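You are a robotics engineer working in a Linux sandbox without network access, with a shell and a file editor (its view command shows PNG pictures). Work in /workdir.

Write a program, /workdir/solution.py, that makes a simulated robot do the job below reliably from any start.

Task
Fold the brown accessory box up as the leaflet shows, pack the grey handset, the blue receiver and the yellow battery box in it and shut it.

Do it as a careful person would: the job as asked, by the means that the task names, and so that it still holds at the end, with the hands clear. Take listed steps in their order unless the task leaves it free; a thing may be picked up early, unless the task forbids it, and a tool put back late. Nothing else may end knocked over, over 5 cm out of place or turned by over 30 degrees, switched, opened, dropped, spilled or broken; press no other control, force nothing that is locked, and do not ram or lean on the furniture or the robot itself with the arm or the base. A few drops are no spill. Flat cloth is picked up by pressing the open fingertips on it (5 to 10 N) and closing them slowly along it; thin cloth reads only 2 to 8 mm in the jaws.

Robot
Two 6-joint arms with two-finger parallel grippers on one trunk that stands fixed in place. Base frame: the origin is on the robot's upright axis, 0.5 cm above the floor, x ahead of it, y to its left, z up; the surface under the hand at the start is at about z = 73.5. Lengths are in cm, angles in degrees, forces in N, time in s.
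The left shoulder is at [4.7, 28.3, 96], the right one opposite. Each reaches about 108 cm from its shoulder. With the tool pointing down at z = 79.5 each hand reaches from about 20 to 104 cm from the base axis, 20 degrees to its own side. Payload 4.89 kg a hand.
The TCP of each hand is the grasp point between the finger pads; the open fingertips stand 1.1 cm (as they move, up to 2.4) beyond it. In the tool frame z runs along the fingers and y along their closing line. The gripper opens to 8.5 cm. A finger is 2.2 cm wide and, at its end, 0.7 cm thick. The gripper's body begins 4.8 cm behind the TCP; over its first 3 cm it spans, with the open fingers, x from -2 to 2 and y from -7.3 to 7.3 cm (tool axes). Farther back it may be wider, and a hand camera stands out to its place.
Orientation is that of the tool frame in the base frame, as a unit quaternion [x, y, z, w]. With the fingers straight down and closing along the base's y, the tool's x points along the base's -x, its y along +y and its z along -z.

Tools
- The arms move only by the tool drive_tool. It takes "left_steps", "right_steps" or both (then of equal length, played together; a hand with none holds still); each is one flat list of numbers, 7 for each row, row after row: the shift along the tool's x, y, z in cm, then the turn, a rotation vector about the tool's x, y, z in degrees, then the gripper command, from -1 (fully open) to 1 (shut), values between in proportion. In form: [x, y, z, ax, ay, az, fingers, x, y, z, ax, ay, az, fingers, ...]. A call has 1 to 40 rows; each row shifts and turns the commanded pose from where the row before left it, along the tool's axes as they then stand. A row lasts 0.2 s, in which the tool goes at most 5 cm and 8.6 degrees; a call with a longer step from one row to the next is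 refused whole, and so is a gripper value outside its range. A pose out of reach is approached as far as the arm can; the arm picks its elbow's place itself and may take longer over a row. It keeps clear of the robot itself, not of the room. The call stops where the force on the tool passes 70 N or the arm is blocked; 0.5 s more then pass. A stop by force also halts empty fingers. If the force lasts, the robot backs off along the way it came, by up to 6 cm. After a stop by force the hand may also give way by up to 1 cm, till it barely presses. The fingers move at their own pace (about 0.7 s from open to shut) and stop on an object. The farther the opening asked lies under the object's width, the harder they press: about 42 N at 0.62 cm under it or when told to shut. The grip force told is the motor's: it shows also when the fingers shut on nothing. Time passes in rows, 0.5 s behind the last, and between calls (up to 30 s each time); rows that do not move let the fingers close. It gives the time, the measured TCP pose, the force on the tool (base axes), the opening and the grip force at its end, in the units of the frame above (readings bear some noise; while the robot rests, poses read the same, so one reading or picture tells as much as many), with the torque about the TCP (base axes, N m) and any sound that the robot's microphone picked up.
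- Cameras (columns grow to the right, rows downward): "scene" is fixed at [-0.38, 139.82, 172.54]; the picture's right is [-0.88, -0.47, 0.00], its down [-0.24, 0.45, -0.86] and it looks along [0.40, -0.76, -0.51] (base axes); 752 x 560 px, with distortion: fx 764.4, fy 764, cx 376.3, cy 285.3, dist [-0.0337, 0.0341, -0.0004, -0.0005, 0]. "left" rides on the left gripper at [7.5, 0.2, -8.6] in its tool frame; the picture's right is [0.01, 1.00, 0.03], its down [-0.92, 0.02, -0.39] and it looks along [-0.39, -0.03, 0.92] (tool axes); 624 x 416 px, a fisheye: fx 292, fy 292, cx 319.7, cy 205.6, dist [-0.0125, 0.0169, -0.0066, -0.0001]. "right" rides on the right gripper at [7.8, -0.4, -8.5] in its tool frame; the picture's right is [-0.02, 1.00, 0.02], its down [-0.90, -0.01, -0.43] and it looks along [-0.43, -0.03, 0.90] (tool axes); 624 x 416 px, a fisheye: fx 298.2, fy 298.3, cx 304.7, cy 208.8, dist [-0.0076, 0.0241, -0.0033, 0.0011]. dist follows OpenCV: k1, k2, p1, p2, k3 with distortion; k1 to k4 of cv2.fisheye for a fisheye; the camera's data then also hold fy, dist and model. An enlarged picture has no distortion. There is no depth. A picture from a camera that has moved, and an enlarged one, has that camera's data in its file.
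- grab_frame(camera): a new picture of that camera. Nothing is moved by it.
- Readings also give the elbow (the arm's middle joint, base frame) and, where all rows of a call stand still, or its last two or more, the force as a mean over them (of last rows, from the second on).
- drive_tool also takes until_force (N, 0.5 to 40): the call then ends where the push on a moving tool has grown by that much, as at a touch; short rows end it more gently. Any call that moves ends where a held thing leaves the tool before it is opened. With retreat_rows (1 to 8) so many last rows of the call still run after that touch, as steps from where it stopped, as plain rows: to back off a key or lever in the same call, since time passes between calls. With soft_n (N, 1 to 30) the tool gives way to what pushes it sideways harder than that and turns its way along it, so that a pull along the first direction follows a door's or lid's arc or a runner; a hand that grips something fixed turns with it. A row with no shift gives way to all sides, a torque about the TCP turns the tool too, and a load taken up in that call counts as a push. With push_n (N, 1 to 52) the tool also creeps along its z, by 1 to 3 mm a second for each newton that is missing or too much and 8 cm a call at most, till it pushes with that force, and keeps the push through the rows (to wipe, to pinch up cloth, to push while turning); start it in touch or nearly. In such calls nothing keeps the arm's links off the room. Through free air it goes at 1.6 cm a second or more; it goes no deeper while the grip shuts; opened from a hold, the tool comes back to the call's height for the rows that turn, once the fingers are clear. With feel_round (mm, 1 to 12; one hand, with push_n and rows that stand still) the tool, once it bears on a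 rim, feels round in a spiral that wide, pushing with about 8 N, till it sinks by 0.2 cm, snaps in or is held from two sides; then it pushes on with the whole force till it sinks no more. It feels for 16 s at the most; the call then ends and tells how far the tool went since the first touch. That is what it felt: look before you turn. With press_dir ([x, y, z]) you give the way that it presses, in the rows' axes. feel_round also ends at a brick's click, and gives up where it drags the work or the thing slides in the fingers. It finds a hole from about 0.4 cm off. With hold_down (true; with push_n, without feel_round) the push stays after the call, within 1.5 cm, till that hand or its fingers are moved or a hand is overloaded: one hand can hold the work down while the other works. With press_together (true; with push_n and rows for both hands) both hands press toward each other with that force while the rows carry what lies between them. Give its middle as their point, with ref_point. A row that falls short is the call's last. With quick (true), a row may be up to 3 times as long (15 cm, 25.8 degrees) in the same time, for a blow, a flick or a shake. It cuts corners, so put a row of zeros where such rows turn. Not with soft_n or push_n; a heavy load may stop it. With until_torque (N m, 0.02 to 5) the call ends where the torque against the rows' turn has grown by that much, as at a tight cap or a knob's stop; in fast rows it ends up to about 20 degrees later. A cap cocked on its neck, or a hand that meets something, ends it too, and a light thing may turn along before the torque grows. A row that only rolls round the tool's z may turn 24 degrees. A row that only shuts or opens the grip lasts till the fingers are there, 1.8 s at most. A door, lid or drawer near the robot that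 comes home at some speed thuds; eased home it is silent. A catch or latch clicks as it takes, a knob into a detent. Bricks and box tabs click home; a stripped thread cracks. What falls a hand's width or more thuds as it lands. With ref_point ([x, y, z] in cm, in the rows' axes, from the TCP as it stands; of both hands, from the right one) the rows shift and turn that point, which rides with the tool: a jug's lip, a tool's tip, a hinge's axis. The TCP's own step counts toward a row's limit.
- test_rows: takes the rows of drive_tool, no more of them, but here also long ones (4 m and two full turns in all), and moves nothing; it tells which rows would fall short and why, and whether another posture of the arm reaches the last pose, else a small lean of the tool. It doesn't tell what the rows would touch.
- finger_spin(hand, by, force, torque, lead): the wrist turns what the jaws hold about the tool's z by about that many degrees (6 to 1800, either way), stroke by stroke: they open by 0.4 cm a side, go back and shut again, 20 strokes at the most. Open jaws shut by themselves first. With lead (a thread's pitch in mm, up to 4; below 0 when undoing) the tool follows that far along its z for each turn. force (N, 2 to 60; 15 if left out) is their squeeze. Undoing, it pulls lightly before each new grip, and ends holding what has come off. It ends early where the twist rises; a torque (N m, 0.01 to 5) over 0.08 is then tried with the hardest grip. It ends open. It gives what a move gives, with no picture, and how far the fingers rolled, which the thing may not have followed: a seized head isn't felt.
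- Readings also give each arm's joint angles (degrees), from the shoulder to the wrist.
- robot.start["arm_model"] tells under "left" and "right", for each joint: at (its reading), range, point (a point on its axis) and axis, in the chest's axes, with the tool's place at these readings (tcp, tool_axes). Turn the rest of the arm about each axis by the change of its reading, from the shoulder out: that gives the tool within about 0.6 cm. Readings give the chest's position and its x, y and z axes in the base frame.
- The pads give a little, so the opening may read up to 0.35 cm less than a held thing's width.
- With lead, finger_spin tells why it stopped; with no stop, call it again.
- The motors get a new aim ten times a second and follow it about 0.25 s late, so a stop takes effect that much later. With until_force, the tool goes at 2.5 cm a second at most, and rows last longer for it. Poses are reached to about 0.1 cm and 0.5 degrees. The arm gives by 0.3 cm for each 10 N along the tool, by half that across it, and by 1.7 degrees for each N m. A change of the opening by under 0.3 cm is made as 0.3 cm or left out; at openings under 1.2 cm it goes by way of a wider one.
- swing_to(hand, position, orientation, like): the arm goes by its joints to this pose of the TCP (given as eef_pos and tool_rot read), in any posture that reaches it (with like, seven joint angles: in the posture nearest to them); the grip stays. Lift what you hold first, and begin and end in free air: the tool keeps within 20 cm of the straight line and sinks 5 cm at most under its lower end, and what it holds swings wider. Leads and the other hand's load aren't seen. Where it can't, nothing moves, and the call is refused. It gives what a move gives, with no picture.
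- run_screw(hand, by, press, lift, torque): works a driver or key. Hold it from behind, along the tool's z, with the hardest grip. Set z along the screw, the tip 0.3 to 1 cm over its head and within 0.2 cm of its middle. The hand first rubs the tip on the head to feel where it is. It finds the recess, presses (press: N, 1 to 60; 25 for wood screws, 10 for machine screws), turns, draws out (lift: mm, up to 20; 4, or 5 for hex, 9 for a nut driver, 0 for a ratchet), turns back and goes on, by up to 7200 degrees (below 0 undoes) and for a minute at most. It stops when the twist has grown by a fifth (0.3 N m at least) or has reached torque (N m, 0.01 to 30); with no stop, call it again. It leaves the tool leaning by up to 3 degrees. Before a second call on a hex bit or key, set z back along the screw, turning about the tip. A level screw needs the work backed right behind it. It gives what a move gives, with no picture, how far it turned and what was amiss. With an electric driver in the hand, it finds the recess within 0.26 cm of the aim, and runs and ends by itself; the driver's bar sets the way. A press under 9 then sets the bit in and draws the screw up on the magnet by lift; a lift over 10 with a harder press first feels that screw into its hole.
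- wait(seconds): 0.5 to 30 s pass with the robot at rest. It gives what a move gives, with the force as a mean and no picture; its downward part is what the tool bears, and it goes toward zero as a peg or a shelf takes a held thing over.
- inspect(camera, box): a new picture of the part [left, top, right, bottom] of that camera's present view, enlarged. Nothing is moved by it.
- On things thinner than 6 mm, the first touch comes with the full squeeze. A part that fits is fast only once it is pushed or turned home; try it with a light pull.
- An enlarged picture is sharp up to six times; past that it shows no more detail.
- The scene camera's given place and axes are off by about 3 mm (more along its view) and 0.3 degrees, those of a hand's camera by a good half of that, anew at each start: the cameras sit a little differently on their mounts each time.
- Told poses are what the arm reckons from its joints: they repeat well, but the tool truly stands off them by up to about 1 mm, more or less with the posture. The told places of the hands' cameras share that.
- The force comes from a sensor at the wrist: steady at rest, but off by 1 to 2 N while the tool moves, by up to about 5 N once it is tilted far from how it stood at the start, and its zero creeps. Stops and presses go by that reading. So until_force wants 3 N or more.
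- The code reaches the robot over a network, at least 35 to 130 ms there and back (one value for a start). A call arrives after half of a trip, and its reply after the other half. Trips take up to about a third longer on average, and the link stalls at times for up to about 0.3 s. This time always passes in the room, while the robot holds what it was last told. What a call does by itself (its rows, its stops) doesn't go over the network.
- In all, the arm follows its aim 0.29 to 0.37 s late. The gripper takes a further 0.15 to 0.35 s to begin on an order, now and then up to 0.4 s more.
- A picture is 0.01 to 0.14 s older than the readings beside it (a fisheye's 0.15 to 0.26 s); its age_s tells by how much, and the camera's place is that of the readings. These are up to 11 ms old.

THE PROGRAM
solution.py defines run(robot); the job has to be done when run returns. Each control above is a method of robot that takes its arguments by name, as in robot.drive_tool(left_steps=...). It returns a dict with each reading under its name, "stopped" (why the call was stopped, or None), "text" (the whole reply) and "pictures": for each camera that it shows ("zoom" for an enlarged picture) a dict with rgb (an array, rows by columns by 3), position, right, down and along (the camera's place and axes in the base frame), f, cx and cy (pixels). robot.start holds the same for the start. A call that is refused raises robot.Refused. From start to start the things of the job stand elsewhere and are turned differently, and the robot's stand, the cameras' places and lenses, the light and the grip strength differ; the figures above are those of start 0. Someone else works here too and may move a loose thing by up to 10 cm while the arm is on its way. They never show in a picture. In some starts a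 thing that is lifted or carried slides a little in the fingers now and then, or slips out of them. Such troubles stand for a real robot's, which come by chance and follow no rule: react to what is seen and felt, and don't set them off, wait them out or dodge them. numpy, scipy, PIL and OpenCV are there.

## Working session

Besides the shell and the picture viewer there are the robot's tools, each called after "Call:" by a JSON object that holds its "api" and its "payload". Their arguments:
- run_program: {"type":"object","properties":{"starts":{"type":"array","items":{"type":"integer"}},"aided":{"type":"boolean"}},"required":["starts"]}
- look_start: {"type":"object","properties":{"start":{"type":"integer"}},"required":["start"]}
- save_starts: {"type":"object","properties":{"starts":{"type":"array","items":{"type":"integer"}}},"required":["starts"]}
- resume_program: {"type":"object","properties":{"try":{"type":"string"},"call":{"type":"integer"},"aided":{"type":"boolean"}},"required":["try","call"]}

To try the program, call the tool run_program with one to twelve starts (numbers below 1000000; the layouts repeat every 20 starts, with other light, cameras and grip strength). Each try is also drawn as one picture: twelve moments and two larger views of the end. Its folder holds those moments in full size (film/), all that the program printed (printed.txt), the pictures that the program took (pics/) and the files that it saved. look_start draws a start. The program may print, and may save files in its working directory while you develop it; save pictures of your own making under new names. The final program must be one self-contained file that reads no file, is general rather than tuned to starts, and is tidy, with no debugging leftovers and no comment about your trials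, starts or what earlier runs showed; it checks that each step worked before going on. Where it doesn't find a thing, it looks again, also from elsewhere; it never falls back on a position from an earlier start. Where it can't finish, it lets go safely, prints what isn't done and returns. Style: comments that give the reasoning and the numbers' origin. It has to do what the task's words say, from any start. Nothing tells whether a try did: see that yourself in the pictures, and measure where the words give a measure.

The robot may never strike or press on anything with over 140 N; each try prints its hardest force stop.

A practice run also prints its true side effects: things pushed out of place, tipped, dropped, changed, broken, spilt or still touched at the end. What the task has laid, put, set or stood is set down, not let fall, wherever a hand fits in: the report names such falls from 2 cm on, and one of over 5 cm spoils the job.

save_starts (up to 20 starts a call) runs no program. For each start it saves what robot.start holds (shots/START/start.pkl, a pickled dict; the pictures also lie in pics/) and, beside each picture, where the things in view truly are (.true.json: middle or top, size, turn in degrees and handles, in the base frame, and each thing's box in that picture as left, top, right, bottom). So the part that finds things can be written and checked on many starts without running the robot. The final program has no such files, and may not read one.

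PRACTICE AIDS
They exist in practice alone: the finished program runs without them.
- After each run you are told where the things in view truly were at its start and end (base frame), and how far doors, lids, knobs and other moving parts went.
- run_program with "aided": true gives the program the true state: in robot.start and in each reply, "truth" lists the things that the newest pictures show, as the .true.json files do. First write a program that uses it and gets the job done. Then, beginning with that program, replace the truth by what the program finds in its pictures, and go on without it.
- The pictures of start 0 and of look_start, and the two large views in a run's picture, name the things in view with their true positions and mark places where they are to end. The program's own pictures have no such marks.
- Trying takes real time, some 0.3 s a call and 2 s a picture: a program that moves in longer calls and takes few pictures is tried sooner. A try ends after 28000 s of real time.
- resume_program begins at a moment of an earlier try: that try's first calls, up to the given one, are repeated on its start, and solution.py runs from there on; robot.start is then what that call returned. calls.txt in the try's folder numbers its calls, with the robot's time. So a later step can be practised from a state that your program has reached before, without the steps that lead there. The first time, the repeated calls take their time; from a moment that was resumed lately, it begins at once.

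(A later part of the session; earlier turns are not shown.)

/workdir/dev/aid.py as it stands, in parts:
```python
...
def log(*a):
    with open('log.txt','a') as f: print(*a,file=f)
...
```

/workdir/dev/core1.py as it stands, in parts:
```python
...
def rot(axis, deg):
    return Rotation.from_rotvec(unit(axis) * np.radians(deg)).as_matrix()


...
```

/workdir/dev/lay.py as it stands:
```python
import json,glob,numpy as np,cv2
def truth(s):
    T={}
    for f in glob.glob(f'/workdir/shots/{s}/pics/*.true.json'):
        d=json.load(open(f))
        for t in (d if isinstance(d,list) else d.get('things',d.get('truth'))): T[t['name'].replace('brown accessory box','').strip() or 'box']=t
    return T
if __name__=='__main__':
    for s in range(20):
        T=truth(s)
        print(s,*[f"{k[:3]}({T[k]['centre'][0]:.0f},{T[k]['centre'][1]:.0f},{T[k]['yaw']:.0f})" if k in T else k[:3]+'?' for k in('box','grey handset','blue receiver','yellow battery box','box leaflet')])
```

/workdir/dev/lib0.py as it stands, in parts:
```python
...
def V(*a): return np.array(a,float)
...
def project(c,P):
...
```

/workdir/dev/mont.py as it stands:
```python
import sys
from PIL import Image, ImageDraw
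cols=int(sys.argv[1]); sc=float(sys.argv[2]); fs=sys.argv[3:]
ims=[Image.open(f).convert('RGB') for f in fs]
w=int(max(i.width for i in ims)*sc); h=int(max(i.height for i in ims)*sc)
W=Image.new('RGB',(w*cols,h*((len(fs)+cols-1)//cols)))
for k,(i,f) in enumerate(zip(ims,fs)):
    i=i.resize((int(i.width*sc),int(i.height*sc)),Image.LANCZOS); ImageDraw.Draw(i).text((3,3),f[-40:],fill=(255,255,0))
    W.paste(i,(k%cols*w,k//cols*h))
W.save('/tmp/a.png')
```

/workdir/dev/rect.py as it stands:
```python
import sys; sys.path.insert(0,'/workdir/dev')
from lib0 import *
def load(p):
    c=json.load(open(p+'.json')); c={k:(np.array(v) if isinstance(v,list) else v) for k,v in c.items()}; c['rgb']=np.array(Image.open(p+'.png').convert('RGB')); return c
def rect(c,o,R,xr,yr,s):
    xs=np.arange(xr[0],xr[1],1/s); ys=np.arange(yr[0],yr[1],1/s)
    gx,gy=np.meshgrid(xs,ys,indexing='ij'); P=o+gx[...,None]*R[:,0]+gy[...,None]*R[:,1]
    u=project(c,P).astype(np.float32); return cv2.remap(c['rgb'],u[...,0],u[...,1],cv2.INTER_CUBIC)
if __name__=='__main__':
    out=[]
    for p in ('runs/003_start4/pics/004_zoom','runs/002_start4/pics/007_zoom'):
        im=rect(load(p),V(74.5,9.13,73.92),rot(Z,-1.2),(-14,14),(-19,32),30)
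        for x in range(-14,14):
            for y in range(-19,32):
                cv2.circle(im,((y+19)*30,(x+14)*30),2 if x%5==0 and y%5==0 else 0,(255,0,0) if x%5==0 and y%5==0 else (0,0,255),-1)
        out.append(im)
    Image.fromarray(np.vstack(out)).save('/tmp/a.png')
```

```bash
cd /workdir && cat dev/lib0.py | head -80; python3 -c "
import json
d=json.load(open('shots/0/pics/000_scene.true.json'))
for t in (d if isinstance(d,list) else d.get('things',d.get('truth'))): print(t)
"; cat shots/0/pics/000_left.json; nproc; ls runs/029_start0 runs/029_start0/pics
```

```text
import numpy as np, json, cv2, builtins
from PIL import Image
from scipy.spatial.transform import Rotation as Rot, Slerp
np.set_printoptions(precision=2,suppress=True,linewidth=200)
def log(*a):
    with open('log.txt','a') as f: print(*a,file=f)
def V(*a): return np.array(a,float)
def unit(v): v=np.asarray(v,float); return v/np.linalg.norm(v)
def rot(axis,deg): return Rot.from_rotvec(unit(axis)*np.radians(deg)).as_matrix()
def frame(z,x):
    z=unit(z); x=np.asarray(x,float); x=unit(x-z*(x@z)); return np.column_stack([x,np.cross(z,x),z])
def sind(a): return np.sin(np.radians(a))
def cosd(a): return np.cos(np.radians(a))
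X,Y,Z=np.eye(3)
DOWN=frame(-Z,-X)
def ext(w): return 2.32-5.7*(1-np.sqrt(1-((w/2-.52)/5.7)**2))
def project(c,P):
    P=np.atleast_2d(P)-np.array(c['position']); 
    q=np.stack([P@c['right'],P@c['down'],P@c['along']],-1)
    m=c.get('model'); d=c.get('dist')
    if m=='fisheye':
        r=np.hypot(q[...,0],q[...,1])+1e-9; th=np.arctan2(r,q[...,2]); t2=th*th
        k=th*(1+t2*(d[0]+t2*(d[1]+t2*(d[2]+t2*d[3]))))/r; x,y=q[...,0]*k,q[...,1]*k
    else:
        x,y=q[...,0]/q[...,2],q[...,1]/q[...,2]
        if d is not None:
            r2=x*x+y*y; k=1+r2*(d[0]+r2*(d[1]+r2*d[4]))
            x,y=x*k+2*d[2]*x*y+d[3]*(r2+2*x*x),y*k+d[2]*(r2+2*y*y)+2*d[3]*x*y
    return np.stack([c['f']*x+c['cx'],c.get('fy',c['f'])*y+c['cy']],-1)
SHORT={'left side':'LS','right side':'RS','left front ear':'LF','right front ear':'RF','left back ear':'LB','right back ear':'RB','front wall':'FW','wall top':'WT','inner wall':'IW','back wall':'BW','lid':'LID','left lid wing':'LW','right lid wing':'RW','lid flap':'FL'}
class Bot:
    def __init__(s,robot):
        s.r=robot; s.last=robot.start; s.T={}; s.n=-1; s.take(robot.start)
        s.cmd={h:s.pose(h) for h in('left','right')}
        s.g={h:s.last[h+'_gripper_width'] if s.last[h+'_grasp_force']<5 else 0. for h in('left','right')}
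        s.scene=None
    def take(s,r):
        s.n+=1
        if 'left_eef_pos' in r: s.last=r
        s.now={}
        for t in r.get('truth') or []:
            k=t['name'].replace('brown accessory box','').strip() or 'box'; s.T[k]=t; s.now[k]=t
        return r
    def ang(s):
        b=s.T.get('box',{})
        return f"box{b.get('centre')} y{b.get('yaw')} t{b.get('tilt')} "+' '.join(f"{v}{s.now[k]['now']:.0f}" if k in s.now else v+'?' for k,v in SHORT.items() if k not in s.now or abs(s.now[k]['now'])>.5)
    def pose(s,h): return np.array(s.last[h+'_eef_pos']),Rot.from_quat(s.last[h+'_tool_rot']).as_matrix()
    def seg(s,a,b,step,turn):
        n=max(np.linalg.norm(b[0]-a[0])/step,np.degrees(Rot.from_matrix(a[1].T@b[1]).magnitude())/turn)
        return max(1,int(np.ceil(n-1e-6)))
    def go(s,left=None,right=None,step=4.,turn=8.,tag='',**kw):
        """left/right: lists of (p,R,width) (None keeps)."""
        way={h:w for h,w in(('left',left),('right',right)) if w}
        rows={h:[] for h in way}; cur={h:(*s.cmd[h],s.g[h]) for h in way}
        for i in range(max(len(w) for w in way.values())):
            nxt={}
            for h,w in way.items():
                t=w[i] if i<len(w) else (None,None,None)
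                nxt[h]=tuple(c if v is None else v for v,c in zip(t,cur[h]))
            n=max(s.seg(cur[h],nxt[h],step,turn) for h in way)
            for h in way:
                (p0,R0,g0),(p1,R1,g1)=cur[h],nxt[h]
                rv=Rot.from_matrix(R0.T@R1).as_rotvec()/n
                for k in range(n):
                    Rk=R0@Rot.from_rotvec(rv*k).as_matrix()
                    rows[h].append([*(Rk.T@(p1-p0)/n),*np.degrees(rv),float(np.clip(1-g1/4.25,-1,1))])
            cur=nxt
        N=len(next(iter(rows.values())))
        for a in range(0,N,40):
            r=s.take(s.r.drive_tool(**{h+'_steps':[float(v) for row in rows[h][a:a+40] for v in row] for h in way},**kw))
            extra=r['text'].split('chest axes')[-1].split('\n',1)[1:]
            if r['stopped'] or 'short' in r['text']: break
        for h in way:
            s.g[h]=cur[h][2]
            s.cmd[h]=s.pose(h) if r['stopped'] or 'short' in r['text'] or 'push_n' in kw or 'soft_n' in kw else cur[h][:2]
        with open('comp.jsonl','a') as f:
            for h in s.cmd:
                f.write(json.dumps(dict(h=h,n=s.n,tag=tag,moved=h in way,q=joints(r,h).tolist(),e=(s.pose(h)[0]-s.cmd[h][0]).tolist(),r=Rot.from_matrix(s.pose(h)[1]@s.cmd[h][1].T).as_rotvec().tolist(),F=r[h+'_force'],M=r[h+'_wrist_torque']))+'\n')
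        if tag is not None:
            log(f"{s.n}[{tag}] t={r['t']}",*[f"{h[0]}: "+(f"e{s.pose(h)[0]-cur[h][0]} " if h in way else '')+f"F{np.array(r[h+'_force'])} w{r[h+'_gripper_width']}" for h in ('left','right') if h in way or np.linalg.norm(r[h+'_force'])>3],s.ang(),*[e[:300] for e in extra])
{'name': 'brown accessory box', 'centre': [72.9, -0.5, 73.7], 'size': [17.3, 16.3, 0.3], 'yaw': -6.0, 'tilt': 0, 'foot_top_z': [73.5, 73.8], 'box': [331, 279, 427, 330]}
{'name': 'grey handset', 'centre': [77.3, -34.2, 74.5], 'size': [4.0, 11.0, 1.9], 'yaw': 153.0, 'tilt': 0, 'foot_top_z': [73.5, 75.4], 'box': [403, 230, 441, 251]}
{'name': 'brown accessory box inside', 'top': [72.9, -0.4, 73.8], 'size': [14.6, 12.6], 'yaw': -6.0}
{'name': 'blue receiver', 'centre': [63.0, -35.9, 74.8], 'size': [4.2, 9.5, 2.5], 'yaw': -40.0, 'tilt': 0, 'foot_top_z': [73.5, 76.0], 'box': [453, 238, 490, 258]}
{'name': 'yellow battery box', 'centre': [67.3, 46.1, 74.3], 'size': [2.6, 5.2, 1.6], 'yaw': -159.0, 'tilt': 0, 'foot_top_z': [73.5, 75.1], 'box': [284, 407, 302, 431]}
{'name': 'brown accessory box left lid wing', 'centre': [65.3, 20.6, 73.7], 'handles': [[64.5, 21.6, 73.7]], 'moves': 'turns', 'axis': [0.11, 0.99, 0.0], 'pivot': [66.8, 20.1, 73.7], 'now': 0.0, 'shut_open': [90.0, 0.0], 'box': [341, 338, 382, 372]}
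{'name': 'brown accessory box left back ear', 'centre': [63.3, 10.7, 73.7], 'handles': [[64.4, 12.3, 73.7]], 'moves': 'turns', 'axis': [0.99, -0.11, 0.0], 'pivot': [63.0, 8.4, 73.7], 'now': 0.0, 'shut_open': [90.0, 0.0], 'box': [381, 329, 406, 343]}
{'name': 'brown accessory box lid', 'centre': [75.0, 19.3, 73.7], 'moves': 'turns', 'axis': [0.99, -0.11, 0.0], 'pivot': [74.2, 11.6, 73.7], 'now': 0.0, 'shut_open': [90.0, 0.0], 'box': [280, 315, 380, 371]}
{'name': 'brown accessory box lid flap', 'centre': [76.0, 28.5, 73.7], 'handles': [[76.1, 29.3, 73.7]], 'moves': 'turns', 'axis': [0.99, -0.11, 0.0], 'pivot': [75.8, 26.9, 73.7], 'now': 0.0, 'shut_open': [90.0, 0.0], 'box': [276, 346, 338, 376]}
{'name': 'brown accessory box back wall', 'centre': [74.0, 9.6, 73.7], 'moves': 'turns', 'axis': [0.99, -0.11, 0.0], 'pivot': [73.8, 7.6, 73.7], 'now': -0.0, 'shut_open': [90.0, 0.0], 'box': [320, 307, 391, 338]}
{'name': 'brown accessory box right lid wing', 'centre': [84.7, 18.5, 73.7], 'handles': [[85.8, 19.3, 73.7]], 'moves': 'turns', 'axis': [-0.11, -0.99, 0.0], 'pivot': [83.2, 18.4, 73.7], 'now': 0.0, 'shut_open': [90.0, 0.0], 'box': [274, 315, 320, 344]}
{'name': 'brown accessory box left side', 'centre': [62.2, 0.6, 73.7], 'moves': 'turns', 'axis': [0.11, 0.99, 0.0], 'pivot': [64.3, 0.4, 73.7], 'now': 0.0, 'shut_open': [90.0, 0.0], 'box': [392, 299, 441, 335]}
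{'name': 'brown accessory box right back ear', 'centre': [84.6, 8.4, 73.7], 'handles': [[84.4, 10.2, 73.7]], 'moves': 'turns', 'axis': [0.99, -0.11, 0.0], 'pivot': [84.4, 6.1, 73.7], 'now': 0.0, 'shut_open': [90.0, 0.0], 'box': [310, 301, 330, 315]}
{'name': 'brown accessory box left front ear', 'centre': [61.2, -9.7, 73.7], 'handles': [[61.8, -11.8, 73.7]], 'moves': 'turns', 'axis': [-0.99, 0.11, 0.0], 'pivot': [61.3, -7.2, 73.7], 'now': -0.0, 'shut_open': [90.0, 0.0], 'box': [428, 290, 448, 303]}
{'name': 'brown accessory box inner wall', 'centre': [71.3, -15.4, 73.7], 'handles': [[71.2, -16.6, 73.7]], 'moves': 'turns', 'axis': [-0.99, 0.11, 0.0], 'pivot': [71.5, -13.4, 73.7], 'now': 0.0, 'shut_open': [90.0, 0.0], 'box': [380, 266, 443, 290]}
{'name': 'brown accessory box wall top', 'centre': [71.6, -13.1, 73.7], 'moves': 'turns', 'axis': [-0.99, 0.11, 0.0], 'pivot': [71.6, -12.7, 73.7], 'now': 0.0, 'shut_open': [90.0, 0.0], 'box': [380, 271, 435, 291]}
{"position": [55.21, 23.63, 107.95], "right": [-0.006, 0.9993, -0.0361], "down": [0.9194, 0.0197, 0.3929], "along": [0.3933, -0.0309, -0.9188], "f": 292.0, "cx": 319.7, "cy": 205.6, "fy": 292.0, "dist": [-0.0125, 0.0169, -0.0066, -0.0001], "model": "fisheye", "age_s": 0.234}2
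runs/029_start0:
calls.txt
film
film.png
log.txt
pics
printed.txt
solution.py
truth.jsonl
z_055_shut.png

runs/029_start0/pics:
189_scene.json
189_scene.png
190_zoom.json
190_zoom.png
```

```bash
cd /workdir && python3 dev/mont.py 4 0.62 shots/{0,1,2,3,5,6,7,8,9,10,12,13}/pics/000_scene.png
```

```text
(no output)
```

View /tmp/a.png

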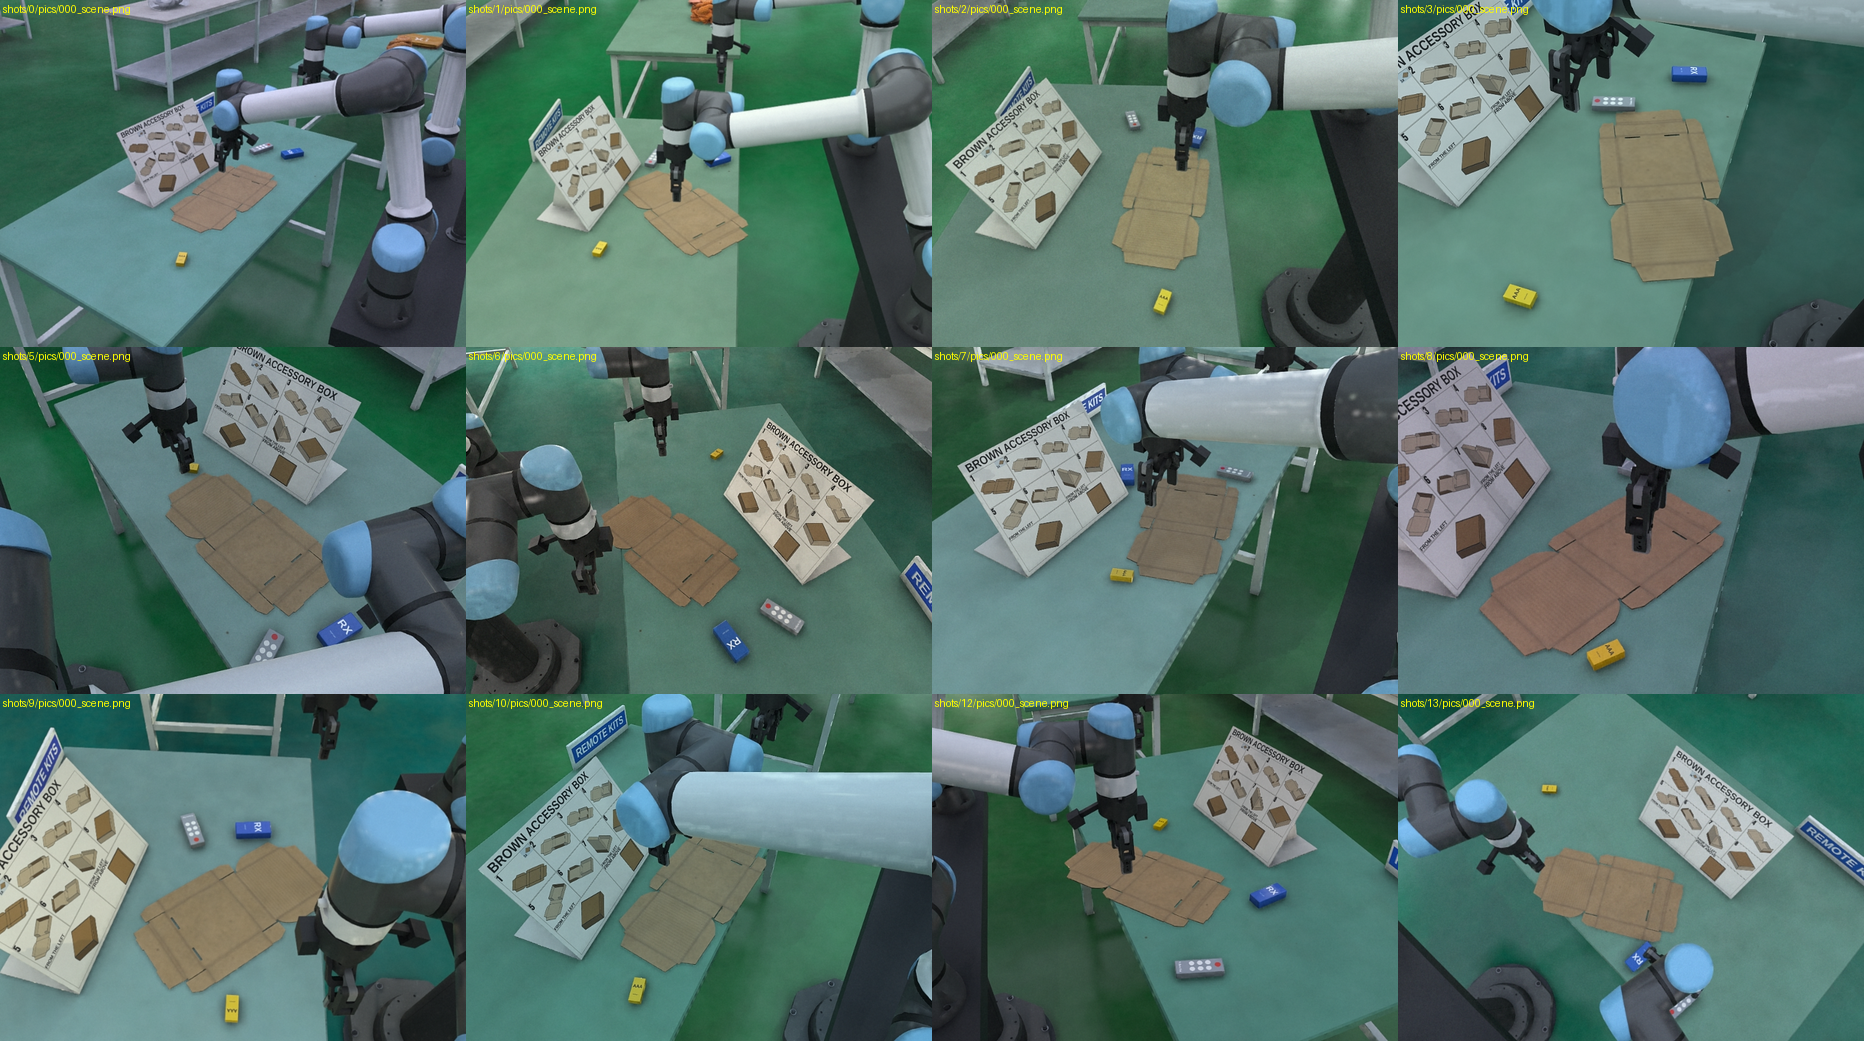

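```bash
cd /workdir && cat dev/top.py; python3 -c "
import sys; sys.path.insert(0,'dev')
from lay import truth
for s in (0,3,10):
    T=truth(s); print([k for k in T if 'moves' not in T[k]]); print(T.get('box leaflet'))
"; python3 dev/top.py; ls /tmp/*.png
```

```text
import sys; sys.path.insert(0,'/workdir/dev')
from rect import *
out=[]
for i in range(20):
    T={t['name']:t for t in json.load(open(f'shots/{i}/pics/000_left.true.json'))['things']}
    z=T['brown accessory box']['foot_top_z'][0]
    im=rect(load(f'shots/{i}/pics/000_scene'),V(0,0,z),rot(Z,180),(-115,-35),(-65,65),3.5).copy()
    for x in range(40,115,10): cv2.line(im,(0,int((115-x)*3.5)),(10,int((115-x)*3.5)),(255,255,0)); cv2.putText(im,str(x),(12,int((115-x)*3.5)+4),0,.3,(255,255,0))
    cv2.putText(im,str(i),(420,20),0,.6,(255,0,0),2)
    out.append(im)
Image.fromarray(np.vstack([np.hstack(out[k:k+4]) for k in range(0,20,4)])).save('/tmp/a.png')
['box', 'grey handset', 'inside', 'blue receiver', 'yellow battery box']
None
['box', 'grey handset', 'inside', 'blue receiver', 'yellow battery box']
None
['box', 'grey handset', 'inside', 'blue receiver', 'yellow battery box', 'box leaflet']
{'name': 'box leaflet', 'centre': [84.1, 26.1, 87.4], 'size': [42.0, 19.3, 26.5], 'yaw': -80.0, 'tilt': 0, 'foot_top_z': [74.1, 100.6], 'box': [177, 215, 508, 423]}
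/tmp/a.png
/tmp/m0.png
/tmp/m1.png
/tmp/m2.png
```

View /tmp/a.png

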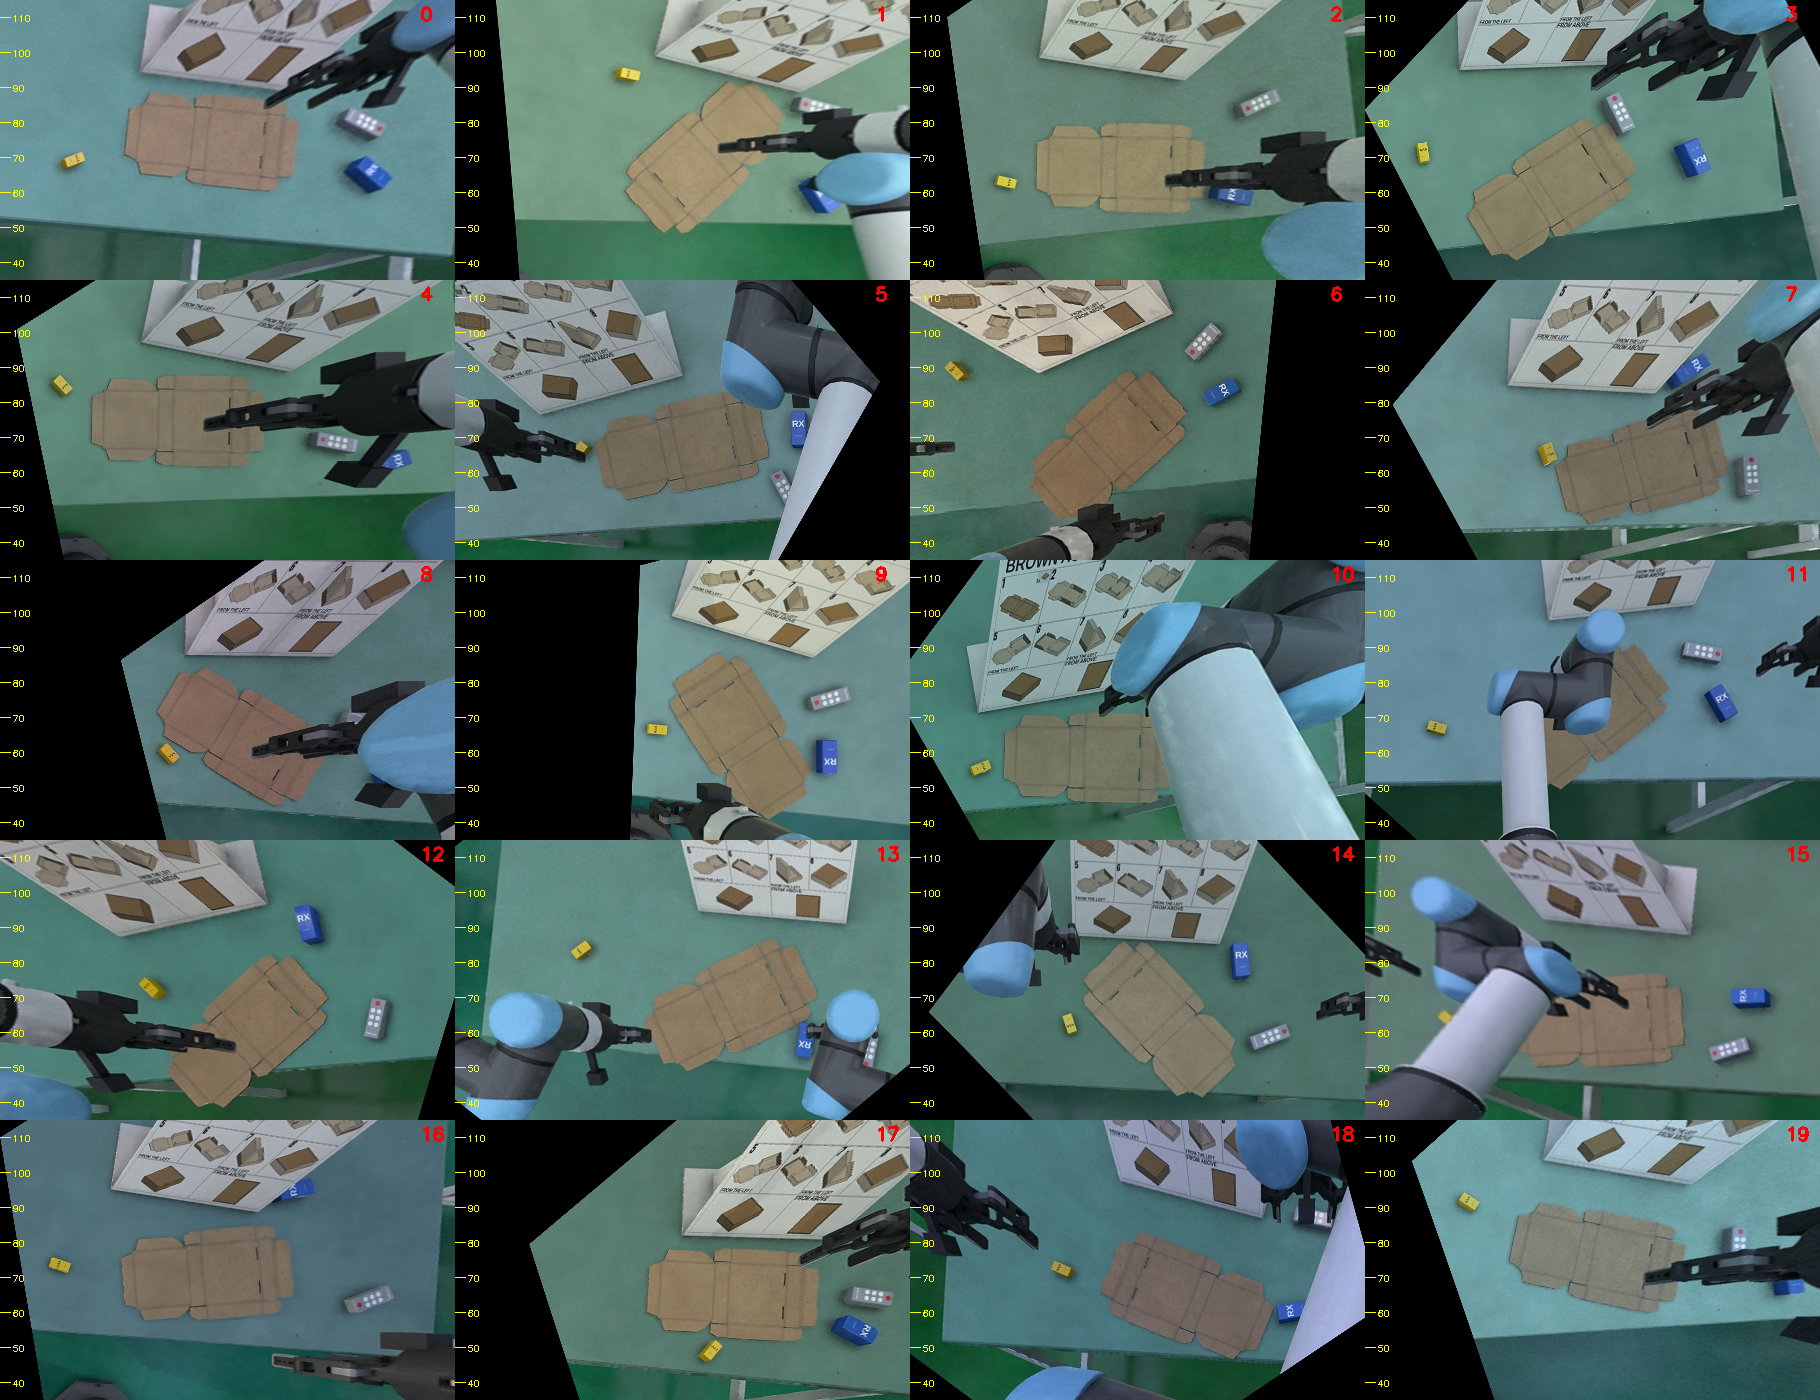

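Call:
{"api": "save_starts", "payload": {"starts": [20,21,22,23,24,25,26,27,28,29,30,31,32,33,34,35,36,37,38,39]}}

```text
shots/20: start.pkl, pics/000_scene.true.json, pics/000_right.true.json, pics/000_left.true.json
shots/21: start.pkl, pics/000_scene.true.json, pics/000_right.true.json, pics/000_left.true.json
shots/22: start.pkl, pics/000_scene.true.json, pics/000_right.true.json, pics/000_left.true.json
shots/23: start.pkl, pics/000_scene.true.json, pics/000_right.true.json, pics/000_left.true.json
shots/24: start.pkl, pics/000_scene.true.json, pics/000_right.true.json, pics/000_left.true.json
shots/25: start.pkl, pics/000_scene.true.json, pics/000_right.true.json, pics/000_left.true.json
shots/26: start.pkl, pics/000_scene.true.json, pics/000_right.true.json, pics/000_left.true.json
shots/27: start.pkl, pics/000_scene.true.json, pics/000_right.true.json, pics/000_left.true.json
shots/28: start.pkl, pics/000_scene.true.json, pics/000_right.true.json, pics/000_left.true.json
shots/29: start.pkl, pics/000_scene.true.json, pics/000_right.true.json, pics/000_left.true.json
shots/30: start.pkl, pics/000_scene.true.json, pics/000_right.true.json, pics/000_left.true.json
shots/31: start.pkl, pics/000_scene.true.json, pics/000_right.true.json, pics/000_left.true.json
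shots/32: start.pkl, pics/000_scene.true.json, pics/000_right.true.json, pics/000_left.true.json
shots/33: start.pkl, pics/000_scene.true.json, pics/000_right.true.json, pics/000_left.true.json
shots/34: start.pkl, pics/000_scene.true.json, pics/000_right.true.json, pics/000_left.true.json
shots/35: start.pkl, pics/000_scene.true.json, pics/000_right.true.json, pics/000_left.true.json
shots/36: start.pkl, pics/000_scene.true.json, pics/000_right.true.json, pics/000_left.true.json
shots/37: start.pkl, pics/000_scene.true.json, pics/000_right.true.json, pics/000_left.true.json
shots/38: start.pkl, pics/000_scene.true.json, pics/000_right.true.json, pics/000_left.true.json
shots/39: start.pkl, pics/000_scene.true.json, pics/000_right.true.json, pics/000_left.true.json
```

```bash
cd /workdir && cat > dev/col.py <<'E'
import sys; sys.path.insert(0,'/workdir/dev')
from rect import *
from lay import truth
import matplotlib; matplotlib.use('Agg'); import matplotlib.pyplot as plt
fig,ax=plt.subplots(1,2,figsize=(16,8))
for s in range(40):
    T=truth(s); b=T['box']; z=b['foot_top_z'][0]
    for cam in('left','right'):
        c=load(f'shots/{s}/pics/000_{cam}'); im=cv2.GaussianBlur(c['rgb'].astype(np.float32),(0,0),.7)
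        def samp(t,P):
            P=V(*t['centre'][:2],z)+np.array(P)@rot(Z,t['yaw']).T; u=project(c,P).round().astype(int)
            ok=(u[:,0]>30)&(u[:,0]<594)&(u[:,1]>5)&(u[:,1]<265)
            if ok.sum()<max(3,len(P)*.3): return None
            v=np.log(im[u[ok,1],u[ok,0]]+4); return np.median(np.c_[v[:,0]-v[:,1],v[:,2]-v[:,1]],0)
        r={}
        r['g']=samp(b,[(x,y,0) for x in(-14,14) for y in range(-12,26,2)]+[(x,y,0) for y in(-18.5,32) for x in range(-12,12,2)])
        r['brown']=samp(b,[(x,y,0) for x in(-5,0,5) for y in range(-6,26,2)])
        for k,n in(('gray','grey handset'),('b','blue receiver'),('y','yellow battery box')):
            if n in T: w,l,h=T[n]['size']; r[k]=samp(T[n],[(x*w,y*l,h) for x in(-.35,0,.35) for y in np.linspace(-.4,.4,7)])
        for k,v in r.items():
            if v is not None:
                ax[0].plot(*v,'o',color=k)
                if r['g'] is not None: ax[1].plot(*(v-r['g']),'o',color=k); ax[1].text(*(v-r['g']),str(s),size=7)
for a in ax: a.grid()
plt.tight_layout(); plt.savefig('/tmp/a.png',dpi=80)
E
python3 dev/col.py
```

```text
Traceback (most recent call last):
  File "/workdir/dev/col.py", line 4, in <module>
    import matplotlib; matplotlib.use('Agg'); import matplotlib.pyplot as plt
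    ^^^^^^^^^^^^^^^^^
ModuleNotFoundError: No module named 'matplotlib'
```

View /tmp/a.png

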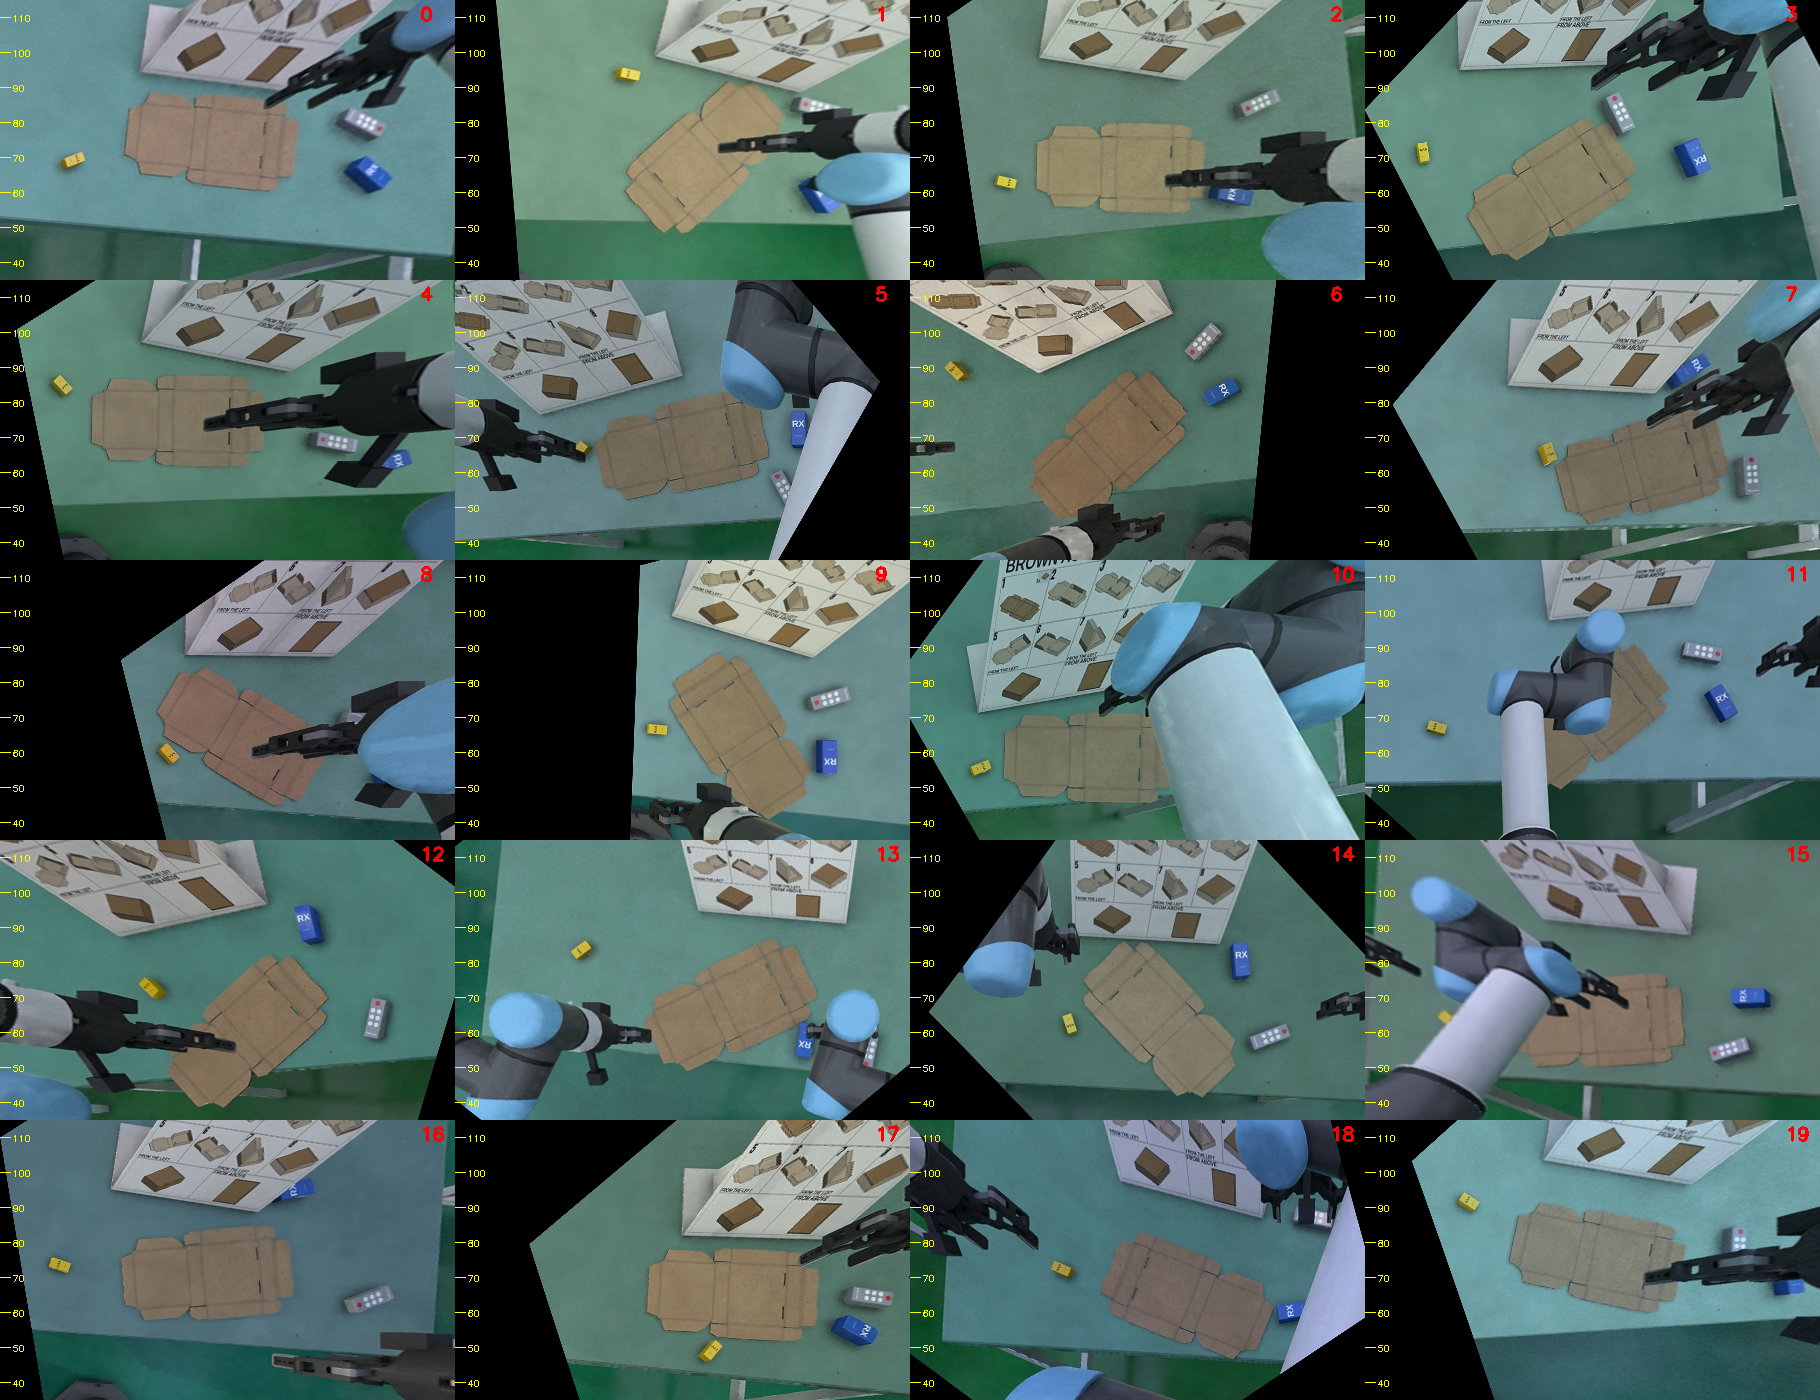

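```bash
cd /workdir && rm /tmp/a.png && python3 - <<'E'
s=open('dev/col.py').read()
s=s.replace("import matplotlib; matplotlib.use('Agg'); import matplotlib.pyplot as plt\nfig,ax=plt.subplots(1,2,figsize=(16,8))","""ax=[np.full((640,560,3),255,np.uint8) for _ in(0,1)]
def px(v): return int(330+v[0]*200),int(180-v[1]*200)
for a in ax:
    for g in np.arange(-2.5,2,.5): cv2.line(a,px((g,-3)),px((g,3)),(200,200,200) if g else(0,0,0)); cv2.line(a,px((-3,g)),px((3,g)),(200,200,200) if g else(0,0,0))
C=dict(g=(0,160,0),brown=(150,80,20),gray=(90,90,90),b=(0,0,255),y=(220,190,0)); S={k:[] for k in C}""")
s=s.replace("ax[0].plot(*v,'o',color=k)","cv2.circle(ax[0],px(v),2,C[k],-1)").replace("ax[1].plot(*(v-r['g']),'o',color=k); ax[1].text(*(v-r['g']),str(s),size=7)","cv2.circle(ax[1],px(v-r['g']),2,C[k],-1); S[k].append([*v,*(v-r['g'])])")
s=s[:s.index('for a in ax: a.grid')]+"Image.fromarray(np.hstack(ax)).save('/tmp/a.png')\nfor k,v in S.items(): print(k,len(v),np.min(v,0),np.median(v,0),np.max(v,0))\n"
open('dev/col.py','w').write(s)
E
python3 dev/col.py; python3 dev/lay.py | head -3;  python3 -c "
import sys; sys.path.insert(0,'dev')
from lay import truth
for s in (0,20,1,21,2,22): print(truth(s)['box'])"
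```

```text
g 79 [-0.51 -0.22  0.    0.  ] [-0.31 -0.05  0.    0.  ] [-0.15  0.2   0.    0.  ]
brown 77 [-0.06 -0.33  0.32 -0.29] [ 0.12 -0.16  0.41 -0.15] [ 0.27 -0.05  0.6   0.01]
gray 45 [-0.23 -0.03  0.15  0.02] [-0.06  0.08  0.23  0.11] [0.09 0.23 0.35 0.23]
b 49 [-0.76  0.31 -0.43  0.34] [-0.42  0.53 -0.11  0.56] [-0.22  0.74  0.08  0.72]
y 41 [-0.21 -1.8   0.21 -1.91] [ 0.06 -0.84  0.37 -0.81] [ 0.23 -0.4   0.59 -0.26]
0 box(73,-0,-6) gre(77,-34,153) blu(63,-36,-40) yel(67,46,-159) box?
1 box(66,-0,-138) gre(83,-35,-15) blu(59,-36,-57) yel(93,17,-13) box?
2 box(68,-2,-1) gre(86,-33,24) blu(60,-25,-13) yel(64,38,167) box?
{'name': 'brown accessory box', 'centre': [72.9, -0.5, 73.7], 'size': [17.3, 16.3, 0.3], 'yaw': -6.0, 'tilt': 0, 'foot_top_z': [73.5, 73.8], 'box': [117, 154, 218, 273]}
{'name': 'brown accessory box', 'centre': [72.9, -0.5, 74.9], 'size': [17.3, 16.3, 0.3], 'yaw': -6.0, 'tilt': 0, 'foot_top_z': [74.8, 75.1], 'box': [164, 221, 271, 308]}
{'name': 'brown accessory box', 'centre': [65.7, -0.3, 74.0], 'size': [17.3, 16.3, 0.3], 'yaw': -138.0, 'tilt': 0, 'foot_top_z': [73.9, 74.2], 'box': [104, 24, 262, 202]}
{'name': 'brown accessory box', 'centre': [65.7, -0.3, 74.8], 'size': [17.3, 16.3, 0.3], 'yaw': -138.0, 'tilt': 0, 'foot_top_z': [74.6, 74.9], 'box': [139, 151, 271, 288]}
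{'name': 'brown accessory box', 'centre': [67.9, -1.8, 73.6], 'size': [17.3, 16.3, 0.3], 'yaw': -1.0, 'tilt': 0, 'foot_top_z': [73.4, 73.7], 'box': [120, 98, 225, 214]}
{'name': 'brown accessory box', 'centre': [67.9, -1.8, 73.5], 'size': [17.3, 16.3, 0.3], 'yaw': -1.0, 'tilt': 0, 'foot_top_z': [73.3, 73.6], 'box': [97, 150, 223, 274]}
```

View /tmp/a.png

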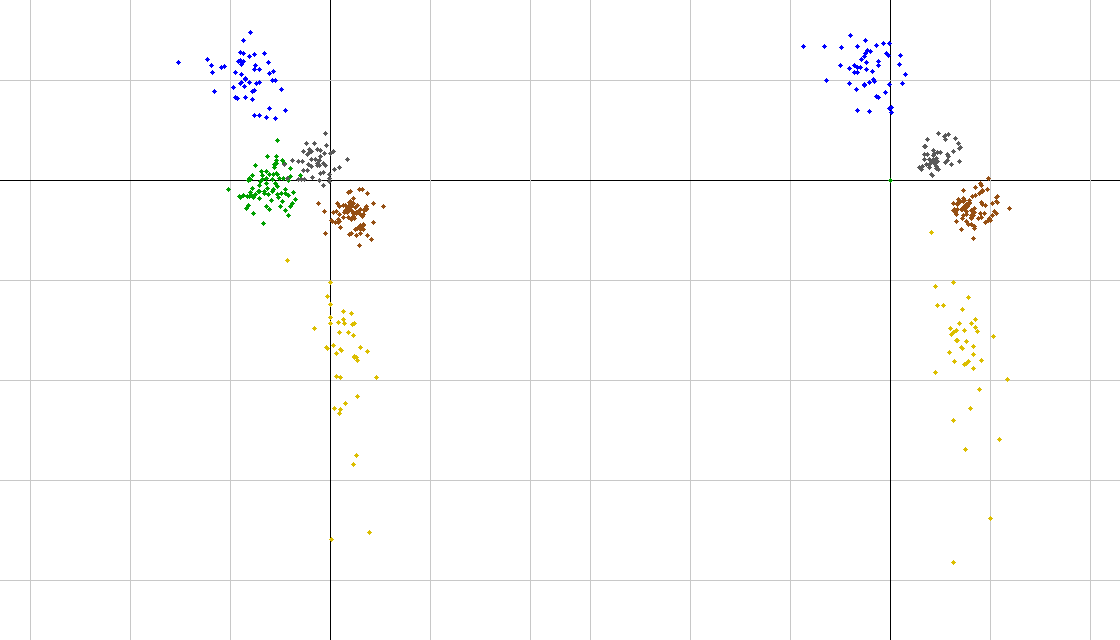

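```bash
cd /workdir && python3 dev/mont.py 2 1 shots/{36,26}/pics/000_{left,right}.png; python3 - <<'E'
import pickle,numpy as np
from scipy.spatial.transform import Rotation as R
np.set_printoptions(precision=2,suppress=True,linewidth=200)
A=[];B=[]
for s in range(40):
    d=pickle.load(open(f'/workdir/shots/{s}/start.pkl','rb'))
    for h in('left','right'):
        c=d['pictures'][h]; M=R.from_quat(d[h+'_tool_rot']).as_matrix(); p=np.array(d[h+'_eef_pos'])
        A.append([*((c['position']-p)@M),*(np.array(c['along'])@M),c['f'],c['cx'],c['cy'],*c['rgb'].shape[:2],c['model']=='fisheye']); B.append([p[0],abs(p[1]),p[2],*M[:,0]])
for a in(A,B): print(np.min(a,0),np.max(a,0),sep='\n')
print(type(c['position']),type(c['dist']))
E
```

```text
[  7.17  -0.6   -8.77  -0.51  -0.07   0.86 251.1  293.3  195.5  416.   624.     1.  ]
[  8.34   0.68  -8.    -0.35   0.07   0.94 310.6  330.7  220.5  416.   624.     1.  ]
[43.    0.39 96.9  -1.   -0.01 -0.  ]
[ 70.26  57.41 108.56  -1.     0.01   0.  ]
<class 'numpy.ndarray'> <class 'numpy.ndarray'>
```

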